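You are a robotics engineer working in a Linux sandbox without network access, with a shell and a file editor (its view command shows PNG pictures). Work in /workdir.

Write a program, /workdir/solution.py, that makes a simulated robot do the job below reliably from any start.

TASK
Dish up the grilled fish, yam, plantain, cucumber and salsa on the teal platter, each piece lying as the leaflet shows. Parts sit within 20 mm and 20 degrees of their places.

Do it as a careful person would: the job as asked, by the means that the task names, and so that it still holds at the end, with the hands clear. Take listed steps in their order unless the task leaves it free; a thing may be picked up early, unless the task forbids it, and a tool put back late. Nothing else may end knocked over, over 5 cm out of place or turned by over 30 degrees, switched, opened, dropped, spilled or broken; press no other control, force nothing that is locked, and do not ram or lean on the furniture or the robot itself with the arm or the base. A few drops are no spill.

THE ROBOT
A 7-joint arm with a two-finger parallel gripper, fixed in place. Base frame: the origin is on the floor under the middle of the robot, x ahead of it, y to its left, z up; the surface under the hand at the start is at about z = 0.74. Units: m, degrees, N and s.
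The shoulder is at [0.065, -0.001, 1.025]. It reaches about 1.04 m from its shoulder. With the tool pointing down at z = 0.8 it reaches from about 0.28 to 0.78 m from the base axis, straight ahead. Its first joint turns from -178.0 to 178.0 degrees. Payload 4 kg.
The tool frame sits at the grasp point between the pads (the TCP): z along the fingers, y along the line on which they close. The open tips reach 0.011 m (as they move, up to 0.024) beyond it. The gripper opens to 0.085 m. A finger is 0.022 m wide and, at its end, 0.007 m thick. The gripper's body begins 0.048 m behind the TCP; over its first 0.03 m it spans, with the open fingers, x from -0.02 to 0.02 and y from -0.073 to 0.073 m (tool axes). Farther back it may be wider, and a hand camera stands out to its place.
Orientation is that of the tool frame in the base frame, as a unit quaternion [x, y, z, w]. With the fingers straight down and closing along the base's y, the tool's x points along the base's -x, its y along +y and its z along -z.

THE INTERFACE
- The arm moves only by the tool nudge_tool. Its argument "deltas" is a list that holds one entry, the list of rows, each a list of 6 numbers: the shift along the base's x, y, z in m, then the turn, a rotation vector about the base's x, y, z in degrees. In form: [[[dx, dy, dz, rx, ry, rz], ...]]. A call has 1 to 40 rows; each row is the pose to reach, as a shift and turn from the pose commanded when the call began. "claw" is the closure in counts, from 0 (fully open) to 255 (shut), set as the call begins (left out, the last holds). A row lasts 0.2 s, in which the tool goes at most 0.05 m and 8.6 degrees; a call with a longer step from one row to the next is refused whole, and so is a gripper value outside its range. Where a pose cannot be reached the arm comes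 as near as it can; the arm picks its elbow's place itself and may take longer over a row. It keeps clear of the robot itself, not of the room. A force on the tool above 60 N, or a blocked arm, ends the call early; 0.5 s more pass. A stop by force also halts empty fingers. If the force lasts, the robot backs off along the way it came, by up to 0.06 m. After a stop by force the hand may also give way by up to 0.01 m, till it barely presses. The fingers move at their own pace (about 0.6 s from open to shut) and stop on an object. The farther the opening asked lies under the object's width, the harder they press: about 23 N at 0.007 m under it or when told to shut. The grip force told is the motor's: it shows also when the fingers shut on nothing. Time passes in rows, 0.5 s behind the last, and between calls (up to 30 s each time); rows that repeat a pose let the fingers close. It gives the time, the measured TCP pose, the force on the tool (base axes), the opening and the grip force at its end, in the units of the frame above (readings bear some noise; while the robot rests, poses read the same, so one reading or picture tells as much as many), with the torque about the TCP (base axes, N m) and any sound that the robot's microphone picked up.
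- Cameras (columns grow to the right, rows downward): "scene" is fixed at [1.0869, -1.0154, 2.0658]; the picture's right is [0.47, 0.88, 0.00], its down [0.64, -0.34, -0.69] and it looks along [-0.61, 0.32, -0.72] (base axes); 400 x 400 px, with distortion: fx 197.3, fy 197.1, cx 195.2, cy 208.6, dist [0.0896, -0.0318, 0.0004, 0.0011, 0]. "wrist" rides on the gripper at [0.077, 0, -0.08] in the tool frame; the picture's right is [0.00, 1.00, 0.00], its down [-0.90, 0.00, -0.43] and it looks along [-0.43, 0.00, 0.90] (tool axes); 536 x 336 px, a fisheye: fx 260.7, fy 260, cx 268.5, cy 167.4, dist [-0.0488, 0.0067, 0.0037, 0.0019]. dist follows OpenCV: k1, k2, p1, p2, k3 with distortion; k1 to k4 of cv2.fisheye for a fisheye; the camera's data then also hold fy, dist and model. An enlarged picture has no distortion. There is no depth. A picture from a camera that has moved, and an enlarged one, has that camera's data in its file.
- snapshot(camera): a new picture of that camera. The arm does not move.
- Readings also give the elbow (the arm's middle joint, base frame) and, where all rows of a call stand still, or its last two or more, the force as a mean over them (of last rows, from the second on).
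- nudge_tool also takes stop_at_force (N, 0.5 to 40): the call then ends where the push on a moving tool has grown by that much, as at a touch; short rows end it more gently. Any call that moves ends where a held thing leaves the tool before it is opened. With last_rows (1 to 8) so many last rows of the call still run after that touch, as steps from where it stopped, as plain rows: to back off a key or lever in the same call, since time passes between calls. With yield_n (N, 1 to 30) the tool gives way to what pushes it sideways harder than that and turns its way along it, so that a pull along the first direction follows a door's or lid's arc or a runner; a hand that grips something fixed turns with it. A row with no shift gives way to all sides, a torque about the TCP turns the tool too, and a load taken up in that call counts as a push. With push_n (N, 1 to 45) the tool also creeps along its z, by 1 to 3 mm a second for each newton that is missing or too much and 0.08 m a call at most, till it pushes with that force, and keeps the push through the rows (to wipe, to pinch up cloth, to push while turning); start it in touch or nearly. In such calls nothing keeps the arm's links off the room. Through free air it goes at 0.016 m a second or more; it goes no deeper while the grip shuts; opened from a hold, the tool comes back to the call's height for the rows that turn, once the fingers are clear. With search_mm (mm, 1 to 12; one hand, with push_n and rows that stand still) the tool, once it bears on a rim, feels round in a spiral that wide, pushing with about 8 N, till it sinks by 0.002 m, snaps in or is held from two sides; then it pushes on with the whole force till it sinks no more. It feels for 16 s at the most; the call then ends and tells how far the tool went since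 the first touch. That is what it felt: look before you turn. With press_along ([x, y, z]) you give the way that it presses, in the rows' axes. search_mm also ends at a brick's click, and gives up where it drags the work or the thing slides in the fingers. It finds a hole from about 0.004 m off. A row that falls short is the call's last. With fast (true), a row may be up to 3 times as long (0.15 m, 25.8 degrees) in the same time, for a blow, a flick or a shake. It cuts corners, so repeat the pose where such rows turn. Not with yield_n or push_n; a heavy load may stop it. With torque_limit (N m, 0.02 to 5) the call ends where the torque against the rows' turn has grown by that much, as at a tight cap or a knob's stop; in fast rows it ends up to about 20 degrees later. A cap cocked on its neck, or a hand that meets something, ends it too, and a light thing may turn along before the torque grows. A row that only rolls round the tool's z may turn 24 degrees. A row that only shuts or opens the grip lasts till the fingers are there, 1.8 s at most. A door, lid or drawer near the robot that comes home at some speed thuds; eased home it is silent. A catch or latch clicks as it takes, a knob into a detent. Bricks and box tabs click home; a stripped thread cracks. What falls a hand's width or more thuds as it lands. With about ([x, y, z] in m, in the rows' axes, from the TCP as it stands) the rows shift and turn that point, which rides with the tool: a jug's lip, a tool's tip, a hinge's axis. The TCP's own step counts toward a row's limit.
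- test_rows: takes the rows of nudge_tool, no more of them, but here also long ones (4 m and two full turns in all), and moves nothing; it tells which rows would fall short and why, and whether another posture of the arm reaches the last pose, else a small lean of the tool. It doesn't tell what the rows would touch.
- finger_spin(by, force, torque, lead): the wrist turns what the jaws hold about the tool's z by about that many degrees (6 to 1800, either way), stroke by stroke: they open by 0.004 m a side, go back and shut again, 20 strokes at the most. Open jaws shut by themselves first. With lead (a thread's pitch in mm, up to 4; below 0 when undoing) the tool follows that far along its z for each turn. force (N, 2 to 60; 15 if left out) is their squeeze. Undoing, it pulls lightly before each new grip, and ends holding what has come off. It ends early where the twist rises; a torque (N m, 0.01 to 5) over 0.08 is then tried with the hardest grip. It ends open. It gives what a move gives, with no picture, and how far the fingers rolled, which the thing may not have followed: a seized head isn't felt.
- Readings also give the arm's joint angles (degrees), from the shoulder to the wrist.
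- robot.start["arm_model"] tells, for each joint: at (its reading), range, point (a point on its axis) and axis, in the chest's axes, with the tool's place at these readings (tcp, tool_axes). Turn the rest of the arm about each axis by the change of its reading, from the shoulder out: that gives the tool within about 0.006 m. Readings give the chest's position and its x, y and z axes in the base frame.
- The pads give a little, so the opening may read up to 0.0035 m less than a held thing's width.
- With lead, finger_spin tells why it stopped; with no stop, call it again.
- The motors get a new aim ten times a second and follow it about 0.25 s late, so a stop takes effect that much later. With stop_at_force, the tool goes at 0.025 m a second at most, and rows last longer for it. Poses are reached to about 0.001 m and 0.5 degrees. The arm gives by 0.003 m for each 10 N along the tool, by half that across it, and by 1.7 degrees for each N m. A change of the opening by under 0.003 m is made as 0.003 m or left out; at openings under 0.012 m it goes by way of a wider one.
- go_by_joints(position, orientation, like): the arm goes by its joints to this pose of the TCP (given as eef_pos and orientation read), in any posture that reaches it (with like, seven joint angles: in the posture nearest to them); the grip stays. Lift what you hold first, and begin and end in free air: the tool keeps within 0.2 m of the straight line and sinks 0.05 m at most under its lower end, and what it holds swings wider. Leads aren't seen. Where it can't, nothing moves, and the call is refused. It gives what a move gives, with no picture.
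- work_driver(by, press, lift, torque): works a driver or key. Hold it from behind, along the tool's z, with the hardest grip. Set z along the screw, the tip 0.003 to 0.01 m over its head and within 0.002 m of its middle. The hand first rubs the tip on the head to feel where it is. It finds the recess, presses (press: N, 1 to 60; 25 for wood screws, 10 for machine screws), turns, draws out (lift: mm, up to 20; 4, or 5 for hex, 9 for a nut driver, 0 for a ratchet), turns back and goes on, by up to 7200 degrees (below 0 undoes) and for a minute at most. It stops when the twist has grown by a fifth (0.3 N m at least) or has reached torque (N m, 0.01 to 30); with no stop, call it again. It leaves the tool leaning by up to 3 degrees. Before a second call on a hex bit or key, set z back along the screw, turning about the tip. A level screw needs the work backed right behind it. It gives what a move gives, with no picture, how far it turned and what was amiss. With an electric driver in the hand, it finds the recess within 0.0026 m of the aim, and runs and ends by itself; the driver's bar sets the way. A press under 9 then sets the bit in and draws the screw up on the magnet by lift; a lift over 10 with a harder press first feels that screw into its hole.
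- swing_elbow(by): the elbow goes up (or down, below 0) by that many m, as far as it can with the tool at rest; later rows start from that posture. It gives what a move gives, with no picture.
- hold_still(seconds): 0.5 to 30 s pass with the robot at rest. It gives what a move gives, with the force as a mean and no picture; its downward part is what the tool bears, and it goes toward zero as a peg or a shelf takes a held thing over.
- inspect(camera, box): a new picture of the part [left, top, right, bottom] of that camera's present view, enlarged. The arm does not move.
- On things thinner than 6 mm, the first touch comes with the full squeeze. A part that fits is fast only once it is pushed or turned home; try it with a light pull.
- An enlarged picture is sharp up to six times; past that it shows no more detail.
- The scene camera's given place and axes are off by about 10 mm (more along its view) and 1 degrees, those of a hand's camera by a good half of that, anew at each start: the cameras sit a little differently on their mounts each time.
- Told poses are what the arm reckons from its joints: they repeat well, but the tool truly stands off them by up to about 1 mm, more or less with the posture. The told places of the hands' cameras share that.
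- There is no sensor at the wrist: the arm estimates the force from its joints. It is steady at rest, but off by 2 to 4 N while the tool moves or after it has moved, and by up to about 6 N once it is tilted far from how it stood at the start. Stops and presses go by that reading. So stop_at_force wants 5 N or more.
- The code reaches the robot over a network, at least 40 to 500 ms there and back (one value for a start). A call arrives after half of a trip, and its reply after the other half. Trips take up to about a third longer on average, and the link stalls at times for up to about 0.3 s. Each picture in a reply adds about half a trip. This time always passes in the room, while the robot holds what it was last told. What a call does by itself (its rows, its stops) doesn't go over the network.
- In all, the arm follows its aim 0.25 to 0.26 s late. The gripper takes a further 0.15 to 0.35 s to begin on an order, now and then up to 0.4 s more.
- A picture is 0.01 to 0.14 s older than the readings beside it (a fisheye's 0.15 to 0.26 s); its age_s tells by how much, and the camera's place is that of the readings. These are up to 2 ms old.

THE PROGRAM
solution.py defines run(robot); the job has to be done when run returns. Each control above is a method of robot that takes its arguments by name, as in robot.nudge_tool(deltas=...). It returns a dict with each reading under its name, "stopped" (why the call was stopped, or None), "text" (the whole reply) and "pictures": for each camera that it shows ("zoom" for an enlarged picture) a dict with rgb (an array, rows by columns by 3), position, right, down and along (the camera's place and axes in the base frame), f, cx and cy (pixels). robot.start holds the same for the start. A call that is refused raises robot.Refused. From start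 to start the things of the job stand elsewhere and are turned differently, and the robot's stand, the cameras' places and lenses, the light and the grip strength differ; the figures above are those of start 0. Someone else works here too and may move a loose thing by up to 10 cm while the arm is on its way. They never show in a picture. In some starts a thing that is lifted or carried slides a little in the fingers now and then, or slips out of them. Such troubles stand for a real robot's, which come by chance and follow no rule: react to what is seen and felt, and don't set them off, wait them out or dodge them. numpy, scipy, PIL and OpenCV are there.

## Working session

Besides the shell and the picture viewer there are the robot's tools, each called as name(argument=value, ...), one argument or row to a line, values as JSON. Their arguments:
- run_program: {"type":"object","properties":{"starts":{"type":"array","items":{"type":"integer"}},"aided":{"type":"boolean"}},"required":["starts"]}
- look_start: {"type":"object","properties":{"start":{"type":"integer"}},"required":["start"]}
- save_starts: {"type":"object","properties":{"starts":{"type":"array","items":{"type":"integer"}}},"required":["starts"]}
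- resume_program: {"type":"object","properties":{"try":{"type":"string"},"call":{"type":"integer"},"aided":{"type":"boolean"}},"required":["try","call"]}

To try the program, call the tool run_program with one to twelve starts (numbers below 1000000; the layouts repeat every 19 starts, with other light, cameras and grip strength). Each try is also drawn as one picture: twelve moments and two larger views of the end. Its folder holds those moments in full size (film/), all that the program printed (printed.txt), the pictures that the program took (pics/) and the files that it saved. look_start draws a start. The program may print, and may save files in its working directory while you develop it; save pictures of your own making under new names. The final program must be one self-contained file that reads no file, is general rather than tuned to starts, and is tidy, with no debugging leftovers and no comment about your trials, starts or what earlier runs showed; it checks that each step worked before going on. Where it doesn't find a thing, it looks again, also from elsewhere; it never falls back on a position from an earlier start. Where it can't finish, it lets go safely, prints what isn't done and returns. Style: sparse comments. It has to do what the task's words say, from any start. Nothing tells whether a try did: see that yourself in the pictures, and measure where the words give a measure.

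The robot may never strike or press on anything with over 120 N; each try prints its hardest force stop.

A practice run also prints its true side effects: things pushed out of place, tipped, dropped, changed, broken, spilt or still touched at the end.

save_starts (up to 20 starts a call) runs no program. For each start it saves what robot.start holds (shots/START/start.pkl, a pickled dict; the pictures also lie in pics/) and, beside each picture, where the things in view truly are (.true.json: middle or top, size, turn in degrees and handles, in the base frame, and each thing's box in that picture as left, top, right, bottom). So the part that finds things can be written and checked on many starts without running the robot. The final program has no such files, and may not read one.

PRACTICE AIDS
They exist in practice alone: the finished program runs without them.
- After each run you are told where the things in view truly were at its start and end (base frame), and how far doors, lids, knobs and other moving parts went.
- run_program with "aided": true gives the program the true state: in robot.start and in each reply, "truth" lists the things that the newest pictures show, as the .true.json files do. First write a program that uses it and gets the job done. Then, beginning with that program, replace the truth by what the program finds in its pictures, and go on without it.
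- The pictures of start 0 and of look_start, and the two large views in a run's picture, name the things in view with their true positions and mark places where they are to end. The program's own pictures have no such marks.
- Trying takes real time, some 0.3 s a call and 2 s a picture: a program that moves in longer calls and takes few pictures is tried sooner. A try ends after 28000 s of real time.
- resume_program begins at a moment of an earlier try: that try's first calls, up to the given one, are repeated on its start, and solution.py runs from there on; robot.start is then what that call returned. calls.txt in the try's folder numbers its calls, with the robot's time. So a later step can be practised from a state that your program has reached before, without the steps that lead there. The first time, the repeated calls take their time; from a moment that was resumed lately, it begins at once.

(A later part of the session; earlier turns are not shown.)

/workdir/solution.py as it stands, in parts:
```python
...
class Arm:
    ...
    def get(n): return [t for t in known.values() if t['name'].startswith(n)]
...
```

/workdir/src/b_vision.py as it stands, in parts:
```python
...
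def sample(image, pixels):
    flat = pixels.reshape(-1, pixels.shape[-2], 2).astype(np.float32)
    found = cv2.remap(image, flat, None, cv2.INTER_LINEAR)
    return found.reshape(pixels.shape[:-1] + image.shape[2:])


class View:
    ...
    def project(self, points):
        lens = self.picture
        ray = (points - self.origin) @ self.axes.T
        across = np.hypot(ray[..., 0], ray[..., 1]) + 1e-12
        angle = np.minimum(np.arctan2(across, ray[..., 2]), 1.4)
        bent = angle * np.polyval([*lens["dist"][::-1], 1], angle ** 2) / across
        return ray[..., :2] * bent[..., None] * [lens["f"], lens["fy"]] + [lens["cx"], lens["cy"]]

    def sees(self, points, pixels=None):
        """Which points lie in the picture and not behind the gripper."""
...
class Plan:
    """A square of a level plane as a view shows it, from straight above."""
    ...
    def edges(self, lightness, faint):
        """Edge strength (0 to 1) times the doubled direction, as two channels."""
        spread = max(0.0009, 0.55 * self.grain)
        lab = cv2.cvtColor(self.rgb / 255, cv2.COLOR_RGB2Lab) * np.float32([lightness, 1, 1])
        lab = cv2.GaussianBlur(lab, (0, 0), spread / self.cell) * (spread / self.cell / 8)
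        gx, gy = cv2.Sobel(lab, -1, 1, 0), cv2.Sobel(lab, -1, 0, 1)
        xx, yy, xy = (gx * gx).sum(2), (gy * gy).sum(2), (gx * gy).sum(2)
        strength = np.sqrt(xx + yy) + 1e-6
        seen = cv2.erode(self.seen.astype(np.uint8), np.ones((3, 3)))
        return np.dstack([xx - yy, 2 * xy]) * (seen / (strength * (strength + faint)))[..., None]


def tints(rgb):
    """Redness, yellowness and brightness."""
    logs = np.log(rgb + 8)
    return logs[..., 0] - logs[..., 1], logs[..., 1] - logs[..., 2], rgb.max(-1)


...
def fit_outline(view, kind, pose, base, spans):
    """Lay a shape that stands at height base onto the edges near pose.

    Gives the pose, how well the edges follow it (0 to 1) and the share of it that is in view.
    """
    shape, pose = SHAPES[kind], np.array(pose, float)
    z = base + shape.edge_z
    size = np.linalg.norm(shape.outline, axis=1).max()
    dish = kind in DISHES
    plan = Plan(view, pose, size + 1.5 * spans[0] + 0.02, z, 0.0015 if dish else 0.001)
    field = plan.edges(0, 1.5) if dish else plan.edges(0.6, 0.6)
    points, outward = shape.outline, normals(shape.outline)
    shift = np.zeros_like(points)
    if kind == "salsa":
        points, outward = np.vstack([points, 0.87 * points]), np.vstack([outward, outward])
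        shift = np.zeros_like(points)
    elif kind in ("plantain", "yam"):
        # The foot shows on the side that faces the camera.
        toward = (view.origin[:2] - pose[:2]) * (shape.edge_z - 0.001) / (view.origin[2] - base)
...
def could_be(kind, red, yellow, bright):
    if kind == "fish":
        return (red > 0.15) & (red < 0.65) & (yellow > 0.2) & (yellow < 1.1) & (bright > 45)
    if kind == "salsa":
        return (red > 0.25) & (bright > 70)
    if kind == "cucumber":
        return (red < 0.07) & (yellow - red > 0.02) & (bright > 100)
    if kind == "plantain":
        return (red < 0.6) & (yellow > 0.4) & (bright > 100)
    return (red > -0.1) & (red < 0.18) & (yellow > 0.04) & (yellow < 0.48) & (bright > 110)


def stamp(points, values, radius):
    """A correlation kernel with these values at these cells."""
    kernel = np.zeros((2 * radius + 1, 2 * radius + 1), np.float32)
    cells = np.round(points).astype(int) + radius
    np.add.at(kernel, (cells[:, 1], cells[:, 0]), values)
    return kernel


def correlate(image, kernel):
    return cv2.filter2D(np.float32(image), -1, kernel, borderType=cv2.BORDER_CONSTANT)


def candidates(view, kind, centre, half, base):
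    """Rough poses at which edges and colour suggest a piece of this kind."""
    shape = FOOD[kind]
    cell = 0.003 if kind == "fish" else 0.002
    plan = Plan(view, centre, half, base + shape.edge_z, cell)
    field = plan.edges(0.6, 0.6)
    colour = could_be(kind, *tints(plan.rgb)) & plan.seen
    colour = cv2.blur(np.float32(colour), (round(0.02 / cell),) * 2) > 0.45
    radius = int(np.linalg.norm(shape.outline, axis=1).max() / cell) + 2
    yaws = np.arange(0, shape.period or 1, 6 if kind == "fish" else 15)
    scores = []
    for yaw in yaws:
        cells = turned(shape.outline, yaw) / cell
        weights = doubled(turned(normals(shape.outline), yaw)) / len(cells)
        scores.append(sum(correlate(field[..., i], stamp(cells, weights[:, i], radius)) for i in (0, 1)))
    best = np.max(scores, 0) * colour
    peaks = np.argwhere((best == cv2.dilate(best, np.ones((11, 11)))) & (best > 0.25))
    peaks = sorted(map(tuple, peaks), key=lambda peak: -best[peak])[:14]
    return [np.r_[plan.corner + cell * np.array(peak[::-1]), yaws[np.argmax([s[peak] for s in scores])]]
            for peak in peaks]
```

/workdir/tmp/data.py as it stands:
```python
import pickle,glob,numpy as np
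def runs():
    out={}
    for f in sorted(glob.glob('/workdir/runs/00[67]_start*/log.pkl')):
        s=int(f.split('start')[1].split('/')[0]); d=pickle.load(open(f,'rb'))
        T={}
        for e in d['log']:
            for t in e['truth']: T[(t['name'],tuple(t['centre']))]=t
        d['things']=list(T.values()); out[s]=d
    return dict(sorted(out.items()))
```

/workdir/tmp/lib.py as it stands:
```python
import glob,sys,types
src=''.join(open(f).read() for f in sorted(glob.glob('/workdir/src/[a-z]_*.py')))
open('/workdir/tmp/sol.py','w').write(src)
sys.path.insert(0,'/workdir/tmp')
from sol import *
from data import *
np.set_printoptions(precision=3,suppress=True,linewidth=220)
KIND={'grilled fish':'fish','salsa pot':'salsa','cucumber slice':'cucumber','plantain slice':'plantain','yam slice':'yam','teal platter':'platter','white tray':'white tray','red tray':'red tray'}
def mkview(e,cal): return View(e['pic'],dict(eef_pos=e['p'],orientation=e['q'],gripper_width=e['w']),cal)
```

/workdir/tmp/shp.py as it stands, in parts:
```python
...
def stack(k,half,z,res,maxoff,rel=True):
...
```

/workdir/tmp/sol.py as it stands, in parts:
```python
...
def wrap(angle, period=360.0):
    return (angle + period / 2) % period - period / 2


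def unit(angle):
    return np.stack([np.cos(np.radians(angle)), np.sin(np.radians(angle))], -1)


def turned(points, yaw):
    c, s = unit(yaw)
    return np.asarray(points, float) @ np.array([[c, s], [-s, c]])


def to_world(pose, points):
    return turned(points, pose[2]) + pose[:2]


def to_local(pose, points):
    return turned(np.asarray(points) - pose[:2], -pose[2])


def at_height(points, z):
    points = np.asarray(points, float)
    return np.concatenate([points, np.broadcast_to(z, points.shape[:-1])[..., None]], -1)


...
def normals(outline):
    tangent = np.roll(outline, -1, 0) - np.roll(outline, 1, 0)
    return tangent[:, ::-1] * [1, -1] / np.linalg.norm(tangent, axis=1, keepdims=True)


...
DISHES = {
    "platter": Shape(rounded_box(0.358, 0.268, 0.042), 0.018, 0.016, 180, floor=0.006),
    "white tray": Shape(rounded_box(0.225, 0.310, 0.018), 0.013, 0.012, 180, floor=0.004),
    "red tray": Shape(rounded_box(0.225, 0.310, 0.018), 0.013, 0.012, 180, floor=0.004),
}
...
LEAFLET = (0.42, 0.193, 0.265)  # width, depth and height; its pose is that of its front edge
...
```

```bash
cd /workdir/src; python3 - <<'E'
s=open('b_vision.py').read()
s=s.replace('''        seen = cv2.erode(self.seen.astype(np.uint8), np.ones((3, 3)))
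        return np.dstack([xx - yy, 2 * xy]) * (seen / (strength * (strength + faint)))[..., None]
''','''        crest = np.maximum(strength - 0.8 * cv2.GaussianBlur(strength, (0, 0), 0.003 / self.cell), 0)
        crest *= cv2.erode(self.seen.astype(np.uint8), np.ones((3, 3)))
        return np.dstack([xx - yy, 2 * xy]) * (crest / (crest + faint) / strength ** 2)[..., None]
''')
s=s.replace("plan.edges(0, 1.5) if dish else plan.edges(0.6, 0.6)","plan.edges(0, 0.5) if dish else plan.edges(0.6, 0.3)").replace("field = plan.edges(0.6, 0.6)","field = plan.edges(0.6, 0.3)").replace("best > 0.25","best > 0.2")
s=s.replace("(yellow > 0.4) & (bright > 100)","(yellow > 0.25) & (bright > 100)")
s+='''def dish_colour(kind, red, yellow, bright):
    if kind == "platter":
        return (red < 0.03) & (yellow < 0.17) & (bright < 175)
    if kind == "white tray":
        return (red < 0.12) & (yellow < 0.19) & (bright > 125)
    return red - yellow > 0.1


def mosaic(views, z, tests):
    """Join the views into a map of each colour test: 1 where it holds, -1 where not, 0 unseen."""
    centre = np.mean([view.origin for view in views], axis=0)
    plans = [Plan(view, centre, 0.8, z, 0.004) for view in views]
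    count = np.maximum(np.sum([plan.seen for plan in plans], 0), 1)
    colours = [tints(plan.rgb) for plan in plans]
    maps = [sum(plan.seen * (2.0 * test(*colour) - 1) for plan, colour in zip(plans, colours)) / count
            for test in tests]
    return plans[0], maps


def best_pose(plan, parts, yaws):
    """The pose at which the parts (map, points, weight) score most, and that score."""
    radius = int(max(np.linalg.norm(points, axis=1).max() for _, points, _ in parts) / plan.cell) + 2
    found = []
    for yaw in yaws:
        score = sum(correlate(image, stamp(turned(points, yaw) / plan.cell, weight / len(points), radius))
                    for image, points, weight in parts)
        _, top, _, cell = cv2.minMaxLoc(score)
        found.append((top, *(plan.corner + plan.cell * np.array(cell)), yaw))
    score, *pose = max(found)
    return np.array(pose), score


def find_dish(views, kind, table_z):
    shape = DISHES[kind]
    plan, (colour,) = mosaic(views, table_z + shape.edge_z, [lambda *tint: dish_colour(kind, *tint)])
    outward = normals(shape.outline)
    within = np.vstack([shape.outline - depth * outward for depth in (0.004, 0.01, 0.02, 0.04)])
    around = np.vstack([shape.outline + depth * outward for depth in (0.005, 0.011)])
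    return best_pose(plan, [(colour, within, 0.55), (colour, around, -0.45)], np.arange(0, 180, 3))


def patch(x0, x1, y0, y1, spacing=0.005):
    grid = np.meshgrid(np.arange(x0, x1 + 1e-6, spacing), np.arange(y0, y1 + 1e-6, spacing))
    return np.stack(grid, -1).reshape(-1, 2)


def find_leaflet(views, table_z, behind):
    """Look for its pale foot and the two dark pictures over it; it faces away from behind."""
    plan, (grey, dark) = mosaic(views, table_z + 0.006, [lambda red, yellow, _: red + yellow < 0.36,
                                                        lambda _, __, bright: bright < 85])
    half = LEAFLET[0] / 2
    ends = np.vstack([patch(-half - 0.03, -half - 0.01, 0, 0.015), patch(half + 0.01, half + 0.03, 0, 0.015)])
    pictures = np.vstack([patch(-0.15, -0.04, 0.04, 0.1), patch(0.05, 0.15, 0.03, 0.11)])
    margins = np.vstack([patch(-half, half, 0.003, 0.008), patch(-0.005, 0.015, 0.01, 0.1)])
    parts = [(grey, patch(-half, half, 0.004, 0.02), 0.2), (grey, patch(-half, half, -0.02, -0.008), -0.2),
             (grey, ends, -0.1), (dark, pictures, 0.3), (dark, margins, -0.2)]
    return best_pose(plan, parts, behind - 90 + np.arange(-60, 61, 2))


def ring_contrast(view, centre, z):
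    """How much a thin circle of the ring's size stands out around this centre."""
    points = at_height(centre + unit(np.arange(0, 360, 6)) * np.c_[[0.024, 0.030, 0.036]][..., None], z)
    seen = view.sees(points).all(0)
    light = np.log(sample(view.rgb, view.project(points)).mean(-1) + 8)[:, seen]
    return np.median(np.abs(light[1] - (light[0] + light[2]) / 2)) if seen.mean() > 0.5 else 0.0


'''
open('b_vision.py','w').write(s)
E
cd ../tmp; cat > dish.py <<'E'
from lib import *; import time
from multiprocessing import Pool
cv2.setNumThreads(1)
D=runs(); cals=pickle.load(open('cals.pkl','rb'))
def go(s):
    d=D[s]; t0=time.time(); out='%2d'%s
    V=[mkview(e,np.zeros(6)) for e in d['log'] if e['tag']=='over']; V2=[mkview(e,cals[s]) for e in d['log'] if e['tag']!='leafz']
    for k in DISHES:
        p,sc=find_dish(V,k,.74); T=[t for t in d['things'] if KIND.get(t['name'])==k]
        if not T: out+=' | none'; continue
        t=T[0]; out+=' | %.2f %2.0f'%(sc,np.linalg.norm(p[:2]-t['centre'][:2])*1e3)
        E=[]
        for v in V2:
            q,s2,sh=fit_outline(v,k,p,.74,(.018,.005,.0015))
            if sh>.45: E.append((s2,np.linalg.norm(q[:2]-t['centre'][:2])*1e3,abs(wrap(q[2]-t['yaw'],180))))
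        E=np.array(E); out+=' fit %.2f/%.2f e %.1f/%.1f a%.1f'%(E[:,0].min(),np.median(E[:,0]),np.median(E[:,1]),E[:,1].max(),E[:,2].max())
        if k=='platter':
            pp=p; tp=np.r_[t['centre'][:2],t['yaw']]
            out+=' ring %.2f %.2f'%tuple(max(ring_contrast(v,to_world(tp,[g*.112,0]),.748) for v in V2[:3]) for g in (1,-1))
    p,sc=find_leaflet(V,.74,np.degrees(np.arctan2(pp[1],pp[0]))); T=[t for t in d['things'] if 'leaf' in t['name']]
    out+=' | leaf %.2f'%sc
    if T: t=T[0]; out+=' %s %.0f'%((to_local(np.r_[t['centre'][:2],t['yaw']],p[:2])*1e3+[0,96.5]).round(),wrap(p[2]-t['yaw']))
    else: out+=str(p)
    return out+' %.0fs'%(time.time()-t0)
if __name__=='__main__':
    with Pool(2) as P: print('\n'.join(P.map(go,list(D))))
E
python3 dish.py
```

```text
 0 | 0.88  3 fit 0.59/0.68 e 1.1/1.7 a0.1 ring 0.59 0.01 | 0.73  3 fit 0.49/0.68 e 1.4/2.9 a0.3 | 0.90  2 fit 0.68/0.75 e 0.9/2.1 a0.3 | leaf 0.63 [ 7. -3.] -1 5s
 1 | 0.78  6 fit 0.52/0.68 e 1.0/2.1 a0.5 ring 0.68 0.01 | 0.80  6 fit 0.46/0.67 e 1.0/2.3 a0.6 | 0.82  9 fit 0.63/0.70 e 1.7/1.9 a0.1 | leaf 0.70 [-0.  2.] -1 5s
 2 | 0.92  5 fit 0.51/0.57 e 1.1/2.2 a0.5 ring 0.21 0.01 | 0.73  7 fit 0.40/0.57 e 1.7/3.0 a0.5 | 0.81  6 fit 0.54/0.67 e 1.6/2.3 a0.3 | leaf 0.79 [-1.  3.] -1 5s
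 3 | 0.81  5 fit 0.47/0.59 e 1.4/2.3 a0.4 ring 0.44 0.02 | 0.80  9 fit 0.34/0.57 e 1.6/2.1 a0.1 | 0.90  4 fit 0.57/0.66 e 1.1/3.1 a0.4 | leaf 0.81 [-1. -9.] -0 5s
 4 | 0.70  3 fit 0.57/0.67 e 0.6/1.0 a0.4 ring 0.33 0.01 | 0.71  1 fit 0.49/0.63 e 0.9/1.6 a0.4 | 0.67  5 fit 0.70/0.75 e 1.5/2.8 a0.3 | leaf 0.69 [ 3. -8.] 1 5s
 5 | 0.92  5 fit 0.53/0.63 e 0.8/2.1 a0.4 ring 0.64 0.01 | 0.81  2 fit 0.34/0.62 e 1.0/1.9 a0.4 | 0.77  6 fit 0.60/0.72 e 0.8/1.4 a0.4 | leaf 0.75 [2. 6.] -0 5s
 6 | 0.76  4 fit 0.60/0.72 e 0.5/1.7 a0.1 ring 0.87 0.01 | 0.65  3 fit 0.47/0.64 e 0.8/1.7 a0.2 | 0.90  5 fit 0.66/0.74 e 0.9/1.6 a0.3 | leaf 0.68 [ 4. -3.] 0 4s
 7 | 0.84  5 fit 0.60/0.66 e 2.0/2.6 a0.1 ring 0.37 0.02 | 0.73  6 fit 0.50/0.65 e 1.3/1.6 a0.3 | 0.81  6 fit 0.60/0.72 e 1.5/3.1 a0.5 | leaf 0.66 [ 1. -9.] -1 4s
 8 | 0.88  7 fit 0.54/0.66 e 1.2/1.6 a0.3 ring 0.80 0.01 | 0.73  8 fit 0.48/0.68 e 1.0/2.6 a0.3 | 0.87  6 fit 0.68/0.73 e 1.0/2.5 a0.2 | leaf 0.75 [ 2. -8.] -1 4s
 9 | 0.92  5 fit 0.65/0.66 e 1.1/2.0 a0.3 ring 0.66 0.01 | 0.59  4 fit 0.48/0.63 e 1.1/2.0 a0.1 | 0.85  7 fit 0.63/0.71 e 1.0/2.4 a0.4 | leaf 0.75 [-3. -2.] -1 4s
10 | 0.73  5 fit 0.48/0.62 e 1.3/2.5 a0.8 ring 0.39 0.01 | 0.76  1 fit 0.48/0.59 e 1.1/1.9 a0.2 | 0.82  4 fit 0.63/0.69 e 1.4/2.3 a0.4 | leaf 0.72 [ 1. -2.] 1 4s
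11 | 0.79  6 fit 0.51/0.68 e 0.9/2.9 a0.6 ring 0.79 0.02 | 0.68  5 fit 0.46/0.65 e 0.6/1.9 a0.3 | 0.80  4 fit 0.64/0.69 e 0.7/1.8 a0.2 | leaf 0.66 [-2.  1.] -1 4s
12 | 0.95  4 fit 0.39/0.62 e 0.6/1.5 a0.4 ring 0.66 0.01 | 0.82  3 fit 0.44/0.61 e 0.5/1.3 a0.1 | 0.91  1 fit 0.58/0.66 e 1.1/2.8 a0.4 | leaf 0.75 [ 8. -7.] -1 4s
13 | 0.75  3 fit 0.63/0.66 e 0.9/2.5 a0.8 ring 0.71 0.02 | 0.91  4 fit 0.41/0.63 e 2.6/5.8 a0.5 | 0.90  5 fit 0.59/0.67 e 1.8/3.7 a0.4 | leaf 0.78 [ 2. -1.] -1 4s
14 | 0.64  5 fit 0.50/0.64 e 0.9/1.9 a0.4 ring 0.63 0.01 | 0.59  6 fit 0.50/0.62 e 1.3/1.8 a0.2 | 0.84  2 fit 0.65/0.73 e 1.4/2.0 a0.1 | leaf 0.66 [-6.  1.] -2 4s
15 | 0.69 15 fit 0.54/0.63 e 0.5/2.8 a0.8 ring 0.50 0.02 | 0.73 10 fit 0.49/0.61 e 1.3/1.6 a0.3 | 0.62 16 fit 0.55/0.68 e 2.1/4.0 a0.2 | leaf 0.66 [-7. -8.] -1 4s
17 | 0.83  7 fit 0.53/0.67 e 1.5/2.7 a0.3 ring 0.51 0.02 | 0.62  6 fit 0.43/0.64 e 1.3/2.0 a0.3 | 0.76  4 fit 0.61/0.69 e 1.3/3.4 a0.1 | leaf 0.70 [-6. -5.] -0 4s
18 | 0.88  1 fit 0.52/0.65 e 0.6/1.6 a0.8 ring 0.26 0.02 | 0.77  7 fit 0.49/0.62 e 1.4/2.0 a0.2 | 0.88  6 fit 0.61/0.65 e 1.0/2.7 a0.6 | leaf 0.71 [-1. -4.] 0 4s
```

```bash
cd /workdir; ls -la . src tmp | head -100; cat src/a_model.py
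```

```text
.:
total 40
drwxr-xr-x  8 agent agent 4096 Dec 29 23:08 .
drwxr-xr-x 22 root  root  4096 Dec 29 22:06 ..
drwxr-xr-x  2 agent agent 4096 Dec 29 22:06 pics
drwxr-xr-x 30 agent agent 4096 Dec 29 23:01 runs
drwxr-xr-x 21 agent agent 4096 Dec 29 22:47 shots
-rw-r--r--  1 agent agent 4123 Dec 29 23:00 solution.py
drwxr-xr-x  2 agent agent 4096 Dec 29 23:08 src
drwxr-xr-x  3 agent agent 4096 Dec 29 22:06 start0
drwxr-xr-x  2 agent agent 4096 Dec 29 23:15 tmp

src:
total 28
drwxr-xr-x 2 agent agent  4096 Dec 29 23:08 .
drwxr-xr-x 8 agent agent  4096 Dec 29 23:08 ..
-rw-r--r-- 1 agent agent  3995 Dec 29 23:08 a_model.py
-rw-r--r-- 1 agent agent 12609 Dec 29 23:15 b_vision.py

tmp:
total 16704
drwxr-xr-x 2 agent agent    4096 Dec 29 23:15 .
drwxr-xr-x 8 agent agent    4096 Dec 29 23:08 ..
-rw-r--r-- 1 agent agent     710 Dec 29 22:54 c.py
-rw-r--r-- 1 agent agent    1646 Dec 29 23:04 cal0.py
-rw-r--r-- 1 agent agent    1013 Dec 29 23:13 cal1.py
-rw-r--r-- 1 agent agent    1850 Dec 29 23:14 cals.pkl
-rw-r--r-- 1 agent agent    1850 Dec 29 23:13 cals7.pkl
-rw-r--r-- 1 agent agent    2518 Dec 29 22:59 core.py
-rw-r--r-- 1 agent agent     396 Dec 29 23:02 data.py
-rw-r--r-- 1 agent agent    1864 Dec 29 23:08 det.py
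-rw-r--r-- 1 agent agent    1515 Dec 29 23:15 dish.py
-rw-r--r-- 1 agent agent 3253006 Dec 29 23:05 ims.pkl
-rw-r--r-- 1 agent agent  947321 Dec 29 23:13 l.png
-rw-r--r-- 1 agent agent    2776 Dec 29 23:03 leaf.py
-rw-r--r-- 1 agent agent     581 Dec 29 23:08 lib.py
-rw-r--r-- 1 agent agent  379135 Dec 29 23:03 med.png
-rw-r--r-- 1 agent agent    1446 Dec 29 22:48 ov.py
-rw-r--r-- 1 agent agent 2842870 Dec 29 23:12 rows.pkl
-rw-r--r-- 1 agent agent 4601043 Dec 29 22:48 s.png
-rw-r--r-- 1 agent agent     965 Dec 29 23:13 show.py
-rw-r--r-- 1 agent agent    2857 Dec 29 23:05 shp.py
-rw-r--r-- 1 agent agent   16604 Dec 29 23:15 sol.py
-rw-r--r-- 1 agent agent    2187 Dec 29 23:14 tune.py
-rw-r--r-- 1 agent agent    1178 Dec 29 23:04 v0.py
-rw-r--r-- 1 agent agent 2331326 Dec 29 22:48 w0.png
-rw-r--r-- 1 agent agent 2636049 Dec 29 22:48 w1.png
"""Dish up fish, salsa, cucumber, plantain and yam on the teal platter as the leaflet shows.

Lengths are in m and angles in degrees. A pose on the table is (x, y, yaw).
"""
from dataclasses import dataclass

import cv2
import numpy as np
from scipy.optimize import least_squares
from scipy.spatial.transform import Rotation

TABLE_Z = 0.74
RING = (0.112, 0.0)

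# The leaflet's steps, in the platter's frame: x toward the ring. A fish's x runs from head to tail.
RECIPE = (
    [("fish", (-0.061, y, 0.0)) for y in (0.0355, -0.0355)]
    + [("salsa", (*RING, 0.0))]
    + [("cucumber", (0.066, y, 0.0)) for y in (0.047, -0.047)]
    + [("plantain", (x, -0.094, 52.0)) for x in (-0.118, -0.059, 0.0, 0.059, 0.118)]
    + [("yam", (x, 0.092, 0.0)) for x in (-0.1065, -0.0355, 0.0355, 0.1065)]
)


def wrap(angle, period=360.0):
    return (angle + period / 2) % period - period / 2


def unit(angle):
    return np.stack([np.cos(np.radians(angle)), np.sin(np.radians(angle))], -1)


def turned(points, yaw):
    c, s = unit(yaw)
    return np.asarray(points, float) @ np.array([[c, s], [-s, c]])


def to_world(pose, points):
    return turned(points, pose[2]) + pose[:2]


def to_local(pose, points):
    return turned(np.asarray(points) - pose[:2], -pose[2])


def at_height(points, z):
    points = np.asarray(points, float)
    return np.concatenate([points, np.broadcast_to(z, points.shape[:-1])[..., None]], -1)


def resampled(corners, spacing):
    loop = np.vstack([corners, corners[:1]])
    along = np.r_[0, np.cumsum(np.linalg.norm(np.diff(loop, axis=0), axis=1))]
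    stops = np.linspace(0, along[-1], 4 * int(along[-1] / spacing / 4), endpoint=False)
    return np.c_[np.interp(stops, along, loop[:, 0]), np.interp(stops, along, loop[:, 1])]


def oval(length, width):
    return resampled(unit(np.arange(0, 360, 3)) * [length / 2, width / 2], 0.003)


def rounded_box(length, width, radius):
    arcs = [np.sign(unit(a + 45)) * [length / 2 - radius, width / 2 - radius]
            + radius * unit(np.arange(a, a + 91, 10)) for a in (0, 90, 180, 270)]
    return resampled(np.vstack(arcs), 0.006)


def fish_outline():
    x = [87.5, 79, 66, 56, 46, 34, 20, 3, -17, -35, -52, -66, -78, -84, -87.5]
    y = [19.5, 18, 11.5, 7.5, 9.5, 15.5, 22, 26.5, 28.5, 27.5, 24, 18.5, 11, 5.5, 0]
    side = np.c_[x, y] / 1000
    return resampled(np.vstack([side, side[-2::-1] * [1, -1], [[0.083, 0]]]), 0.004)


def normals(outline):
    tangent = np.roll(outline, -1, 0) - np.roll(outline, 1, 0)
    return tangent[:, ::-1] * [1, -1] / np.linalg.norm(tangent, axis=1, keepdims=True)


@dataclass
class Shape:
    outline: np.ndarray
    height: float
    edge_z: float          # height of the outline that the camera sees
    period: float          # turn after which it looks the same; 0 if round
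    floor: float = 0.0     # dishes: height of the floor
    width: float = 0.0     # food: between the pads
    grip_x: float = 0.0
    tip_z: float = 0.003   # food: height of the fingertips in the grip


FOOD = {
    "fish": Shape(fish_outline(), 0.023, 0.010, 360, width=0.056, grip_x=-0.015),
    "salsa": Shape(oval(0.058, 0.058), 0.042, 0.042, 0, width=0.0575, tip_z=0.019),
    "cucumber": Shape(oval(0.034, 0.034), 0.016, 0.016, 0, width=0.033),
    "plantain": Shape(oval(0.052, 0.029), 0.017, 0.016, 180, width=0.029),
    "yam": Shape(oval(0.046, 0.046), 0.018, 0.017, 0, width=0.046),
}
DISHES = {
    "platter": Shape(rounded_box(0.358, 0.268, 0.042), 0.018, 0.016, 180, floor=0.006),
    "white tray": Shape(rounded_box(0.225, 0.310, 0.018), 0.013, 0.012, 180, floor=0.004),
    "red tray": Shape(rounded_box(0.225, 0.310, 0.018), 0.013, 0.012, 180, floor=0.004),
}
SHAPES = {**FOOD, **DISHES}
LEAFLET = (0.42, 0.193, 0.265)  # width, depth and height; its pose is that of its front edge


def inside(outline, point):
    """Distance of the point from the outline, positive within."""
    return cv2.pointPolygonTest(outline.astype(np.float32), tuple(map(float, point)), True)
```

```bash
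cd /workdir; cat src/b_vision.py
```

```text
# ---------------------------------------------------------------- seeing

def tip_reach(opening):
    """How far the fingertips stand beyond the TCP."""
    return np.sqrt(0.057 ** 2 - (opening / 2 - 0.005) ** 2) - 0.032


def sample(image, pixels):
    flat = pixels.reshape(-1, pixels.shape[-2], 2).astype(np.float32)
    found = cv2.remap(image, flat, None, cv2.INTER_LINEAR)
    return found.reshape(pixels.shape[:-1] + image.shape[2:])


class View:
    """A picture of the hand's camera. The mount corrects its told place: shift and turn."""

    def __init__(self, picture, reading, mount):
        self.picture = picture
        self.rgb = np.ascontiguousarray(picture["rgb"][..., :3])
        self.tool_at = np.array(reading["eef_pos"])
        self.tool_axes = Rotation.from_quat(reading["orientation"]).as_matrix()
        self.opening = reading["gripper_width"]
        self.aim(mount)

    def aim(self, mount):
        told = np.array([self.picture[axis] for axis in ("right", "down", "along")])
        self.origin = self.picture["position"] + mount[:3] @ told
        self.axes = Rotation.from_rotvec(mount[3:6]).as_matrix() @ told

    def project(self, points):
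        lens = self.picture
        ray = (points - self.origin) @ self.axes.T
        across = np.hypot(ray[..., 0], ray[..., 1]) + 1e-12
        angle = np.minimum(np.arctan2(across, ray[..., 2]), 1.4)
        bent = angle * np.polyval([*lens["dist"][::-1], 1], angle ** 2) / across
        return ray[..., :2] * bent[..., None] * [lens["f"], lens["fy"]] + [lens["cx"], lens["cy"]]

    def sees(self, points, pixels=None):
        """Which points lie in the picture and not behind the gripper."""
        pixels = self.project(points) if pixels is None else pixels
        rows, columns = self.rgb.shape[:2]
        x, y = pixels[..., 0] - columns / 2, pixels[..., 1] - rows / 2
        seen = (np.hypot(x, y) < columns / 2 - 8) & (np.abs(y) < rows / 2 - 3)
        eye = (self.origin - self.tool_at) @ self.tool_axes
        ray = (points - self.origin) @ self.tool_axes
        for face in (0.014, -0.012):
            scale = (face - eye[0]) / np.minimum(ray[..., 0], -1e-6)
            side = np.abs(eye[1] + scale * ray[..., 1]) - self.opening / 2
            behind = tip_reach(self.opening) - eye[2] - scale * ray[..., 2]
            finger = (behind > -0.004) & (side > -0.003) & (side < 0.016 + 0.6 * behind)
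            seen &= ~(finger | (behind > 0.045))
        return seen


class Plan:
    """A square of a level plane as a view shows it, from straight above."""

    def __init__(self, view, centre, half, z, cell):
        steps = np.arange(-round(half / cell), round(half / cell) + 1) * cell
        self.corner, self.cell = np.asarray(centre[:2]) + steps[0], cell
        points = at_height(np.stack(np.meshgrid(steps, steps), -1) + centre[:2], z)
        pixels = view.project(points)
        self.seen = view.sees(points, pixels)
        self.grain = abs(view.origin[2] - z) / view.picture["f"]
        blur = max(0.4, 0.45 * cell / self.grain)
        self.rgb = sample(cv2.GaussianBlur(view.rgb.astype(np.float32), (0, 0), blur), pixels)

    def cells(self, points):
        return (points - self.corner) / self.cell

    def edges(self, lightness, faint):
        """Edge strength (0 to 1) times the doubled direction, as two channels."""
        spread = max(0.0009, 0.55 * self.grain)
        lab = cv2.cvtColor(self.rgb / 255, cv2.COLOR_RGB2Lab) * np.float32([lightness, 1, 1])
        lab = cv2.GaussianBlur(lab, (0, 0), spread / self.cell) * (spread / self.cell / 8)
        gx, gy = cv2.Sobel(lab, -1, 1, 0), cv2.Sobel(lab, -1, 0, 1)
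        xx, yy, xy = (gx * gx).sum(2), (gy * gy).sum(2), (gx * gy).sum(2)
        strength = np.sqrt(xx + yy) + 1e-6
        crest = np.maximum(strength - 0.8 * cv2.GaussianBlur(strength, (0, 0), 0.003 / self.cell), 0)
        crest *= cv2.erode(self.seen.astype(np.uint8), np.ones((3, 3)))
        return np.dstack([xx - yy, 2 * xy]) * (crest / (crest + faint) / strength ** 2)[..., None]


def tints(rgb):
    """Redness, yellowness and brightness."""
    logs = np.log(rgb + 8)
    return logs[..., 0] - logs[..., 1], logs[..., 1] - logs[..., 2], rgb.max(-1)


def doubled(directions):
    x, y = directions[..., 0], directions[..., 1]
    return np.stack([x * x - y * y, 2 * x * y], -1)


def fit_outline(view, kind, pose, base, spans):
    """Lay a shape that stands at height base onto the edges near pose.

    Gives the pose, how well the edges follow it (0 to 1) and the share of it that is in view.
    """
    shape, pose = SHAPES[kind], np.array(pose, float)
    z = base + shape.edge_z
    size = np.linalg.norm(shape.outline, axis=1).max()
    dish = kind in DISHES
    plan = Plan(view, pose, size + 1.5 * spans[0] + 0.02, z, 0.0015 if dish else 0.001)
    field = plan.edges(0, 0.5) if dish else plan.edges(0.6, 0.3)
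    points, outward = shape.outline, normals(shape.outline)
    shift = np.zeros_like(points)
    if kind == "salsa":
        points, outward = np.vstack([points, 0.87 * points]), np.vstack([outward, outward])
        shift = np.zeros_like(points)
    elif kind in ("plantain", "yam"):
        # The foot shows on the side that faces the camera.
        toward = (view.origin[:2] - pose[:2]) * (shape.edge_z - 0.001) / (view.origin[2] - base)
        near = turned(outward, pose[2]) @ toward > 0.3 * np.linalg.norm(toward)
        points, outward = np.vstack([points, points[near]]), np.vstack([outward, outward[near]])
        shift = np.vstack([shift, np.tile(toward, (near.sum(), 1))])
    seen = view.sees(at_height(to_world(pose, points) + shift, z))
    if seen.mean() < 0.1:
        return pose, 0.0, seen.mean()
    points, outward, shift = points[seen], outward[seen], shift[seen]
    grid = np.linspace(-1, 1, 9)
    moves = np.stack(np.meshgrid(grid, grid), -1).reshape(-1, 2)
    first = pose.copy()
    for span in spans:
        trials = []
        for turn in grid * np.degrees(span / size) if shape.period else [0.0]:
            places = pose[:2] + span * moves
            cells = plan.cells(turned(points, pose[2] + turn) + shift + places[:, None])
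            match = (sample(field, cells) * doubled(turned(outward, pose[2] + turn))).sum(-1).mean(-1)
            merit = match - 2 * np.linalg.norm(places - first[:2], axis=1) * dish
            best = np.argmax(merit)
            trials.append((merit[best], match[best], *places[best], pose[2] + turn))
        _, score, *pose = max(trials)
        pose = np.array(pose)
    return pose, score, seen.mean()


def colour_of(view, kind, pose, base):
    """Median tints within a piece and around it."""
    shape = FOOD[kind]
    within = np.vstack([shape.outline * share for share in (0.25, 0.45, 0.65)])
    around = shape.outline + 0.008 * normals(shape.outline)
    found = []
    for points in (within, around):
        points = at_height(to_world(pose, points), base + shape.edge_z)
        rgb = sample(view.rgb, view.project(points)[None])[0].astype(np.float32)
        found.append(np.median(tints(rgb), axis=1))
    return found


def could_be(kind, red, yellow, bright):
    if kind == "fish":
        return (red > 0.15) & (red < 0.65) & (yellow > 0.2) & (yellow < 1.1) & (bright > 45)
    if kind == "salsa":
        return (red > 0.25) & (bright > 70)
    if kind == "cucumber":
        return (red < 0.07) & (yellow - red > 0.02) & (bright > 100)
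    if kind == "plantain":
        return (red < 0.6) & (yellow > 0.25) & (bright > 100)
    return (red > -0.1) & (red < 0.18) & (yellow > 0.04) & (yellow < 0.48) & (bright > 110)


def stamp(points, values, radius):
    """A correlation kernel with these values at these cells."""
    kernel = np.zeros((2 * radius + 1, 2 * radius + 1), np.float32)
    cells = np.round(points).astype(int) + radius
    np.add.at(kernel, (cells[:, 1], cells[:, 0]), values)
    return kernel


def correlate(image, kernel):
    return cv2.filter2D(np.float32(image), -1, kernel, borderType=cv2.BORDER_CONSTANT)


def candidates(view, kind, centre, half, base):
    """Rough poses at which edges and colour suggest a piece of this kind."""
    shape = FOOD[kind]
    cell = 0.003 if kind == "fish" else 0.002
    plan = Plan(view, centre, half, base + shape.edge_z, cell)
    field = plan.edges(0.6, 0.3)
    colour = could_be(kind, *tints(plan.rgb)) & plan.seen
    colour = cv2.blur(np.float32(colour), (round(0.02 / cell),) * 2) > 0.45
    radius = int(np.linalg.norm(shape.outline, axis=1).max() / cell) + 2
    yaws = np.arange(0, shape.period or 1, 6 if kind == "fish" else 15)
    scores = []
    for yaw in yaws:
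        cells = turned(shape.outline, yaw) / cell
        weights = doubled(turned(normals(shape.outline), yaw)) / len(cells)
        scores.append(sum(correlate(field[..., i], stamp(cells, weights[:, i], radius)) for i in (0, 1)))
    best = np.max(scores, 0) * colour
    peaks = np.argwhere((best == cv2.dilate(best, np.ones((11, 11)))) & (best > 0.2))
    peaks = sorted(map(tuple, peaks), key=lambda peak: -best[peak])[:14]
    return [np.r_[plan.corner + cell * np.array(peak[::-1]), yaws[np.argmax([s[peak] for s in scores])]]
            for peak in peaks]


def dish_colour(kind, red, yellow, bright):
    if kind == "platter":
        return (red < 0.03) & (yellow < 0.17) & (bright < 175)
    if kind == "white tray":
        return (red < 0.12) & (yellow < 0.19) & (bright > 125)
    return red - yellow > 0.1


def mosaic(views, z, tests):
    """Join the views into a map of each colour test: 1 where it holds, -1 where not, 0 unseen."""
    centre = np.mean([view.origin for view in views], axis=0)
    plans = [Plan(view, centre, 0.8, z, 0.004) for view in views]
    count = np.maximum(np.sum([plan.seen for plan in plans], 0), 1)
    colours = [tints(plan.rgb) for plan in plans]
    maps = [sum(plan.seen * (2.0 * test(*colour) - 1) for plan, colour in zip(plans, colours)) / count
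            for test in tests]
    return plans[0], maps


def best_pose(plan, parts, yaws):
    """The pose at which the parts (map, points, weight) score most, and that score."""
    radius = int(max(np.linalg.norm(points, axis=1).max() for _, points, _ in parts) / plan.cell) + 2
    found = []
    for yaw in yaws:
        score = sum(correlate(image, stamp(turned(points, yaw) / plan.cell, weight / len(points), radius))
                    for image, points, weight in parts)
        _, top, _, cell = cv2.minMaxLoc(score)
        found.append((top, *(plan.corner + plan.cell * np.array(cell)), yaw))
    score, *pose = max(found)
    return np.array(pose), score


def find_dish(views, kind, table_z):
    shape = DISHES[kind]
    plan, (colour,) = mosaic(views, table_z + shape.edge_z, [lambda *tint: dish_colour(kind, *tint)])
    outward = normals(shape.outline)
    within = np.vstack([shape.outline - depth * outward for depth in (0.004, 0.01, 0.02, 0.04)])
    around = np.vstack([shape.outline + depth * outward for depth in (0.005, 0.011)])
    return best_pose(plan, [(colour, within, 0.55), (colour, around, -0.45)], np.arange(0, 180, 3))


def patch(x0, x1, y0, y1, spacing=0.005):
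    grid = np.meshgrid(np.arange(x0, x1 + 1e-6, spacing), np.arange(y0, y1 + 1e-6, spacing))
    return np.stack(grid, -1).reshape(-1, 2)


def find_leaflet(views, table_z, behind):
    """Look for its pale foot and the two dark pictures over it; it faces away from behind."""
    plan, (grey, dark) = mosaic(views, table_z + 0.006, [lambda red, yellow, _: red + yellow < 0.36,
                                                        lambda _, __, bright: bright < 85])
    half = LEAFLET[0] / 2
    ends = np.vstack([patch(-half - 0.03, -half - 0.01, 0, 0.015), patch(half + 0.01, half + 0.03, 0, 0.015)])
    pictures = np.vstack([patch(-0.15, -0.04, 0.04, 0.1), patch(0.05, 0.15, 0.03, 0.11)])
    margins = np.vstack([patch(-half, half, 0.003, 0.008), patch(-0.005, 0.015, 0.01, 0.1)])
    parts = [(grey, patch(-half, half, 0.004, 0.02), 0.2), (grey, patch(-half, half, -0.02, -0.008), -0.2),
             (grey, ends, -0.1), (dark, pictures, 0.3), (dark, margins, -0.2)]
    return best_pose(plan, parts, behind - 90 + np.arange(-60, 61, 2))


def ring_contrast(view, centre, z):
    """How much a thin circle of the ring's size stands out around this centre."""
    points = at_height(centre + unit(np.arange(0, 360, 6)) * np.c_[[0.024, 0.030, 0.036]][..., None], z)
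    seen = view.sees(points).all(0)
    light = np.log(sample(view.rgb, view.project(points)).mean(-1) + 8)[:, seen]
    return np.median(np.abs(light[1] - (light[0] + light[2]) / 2)) if seen.mean() > 0.5 else 0.0
```

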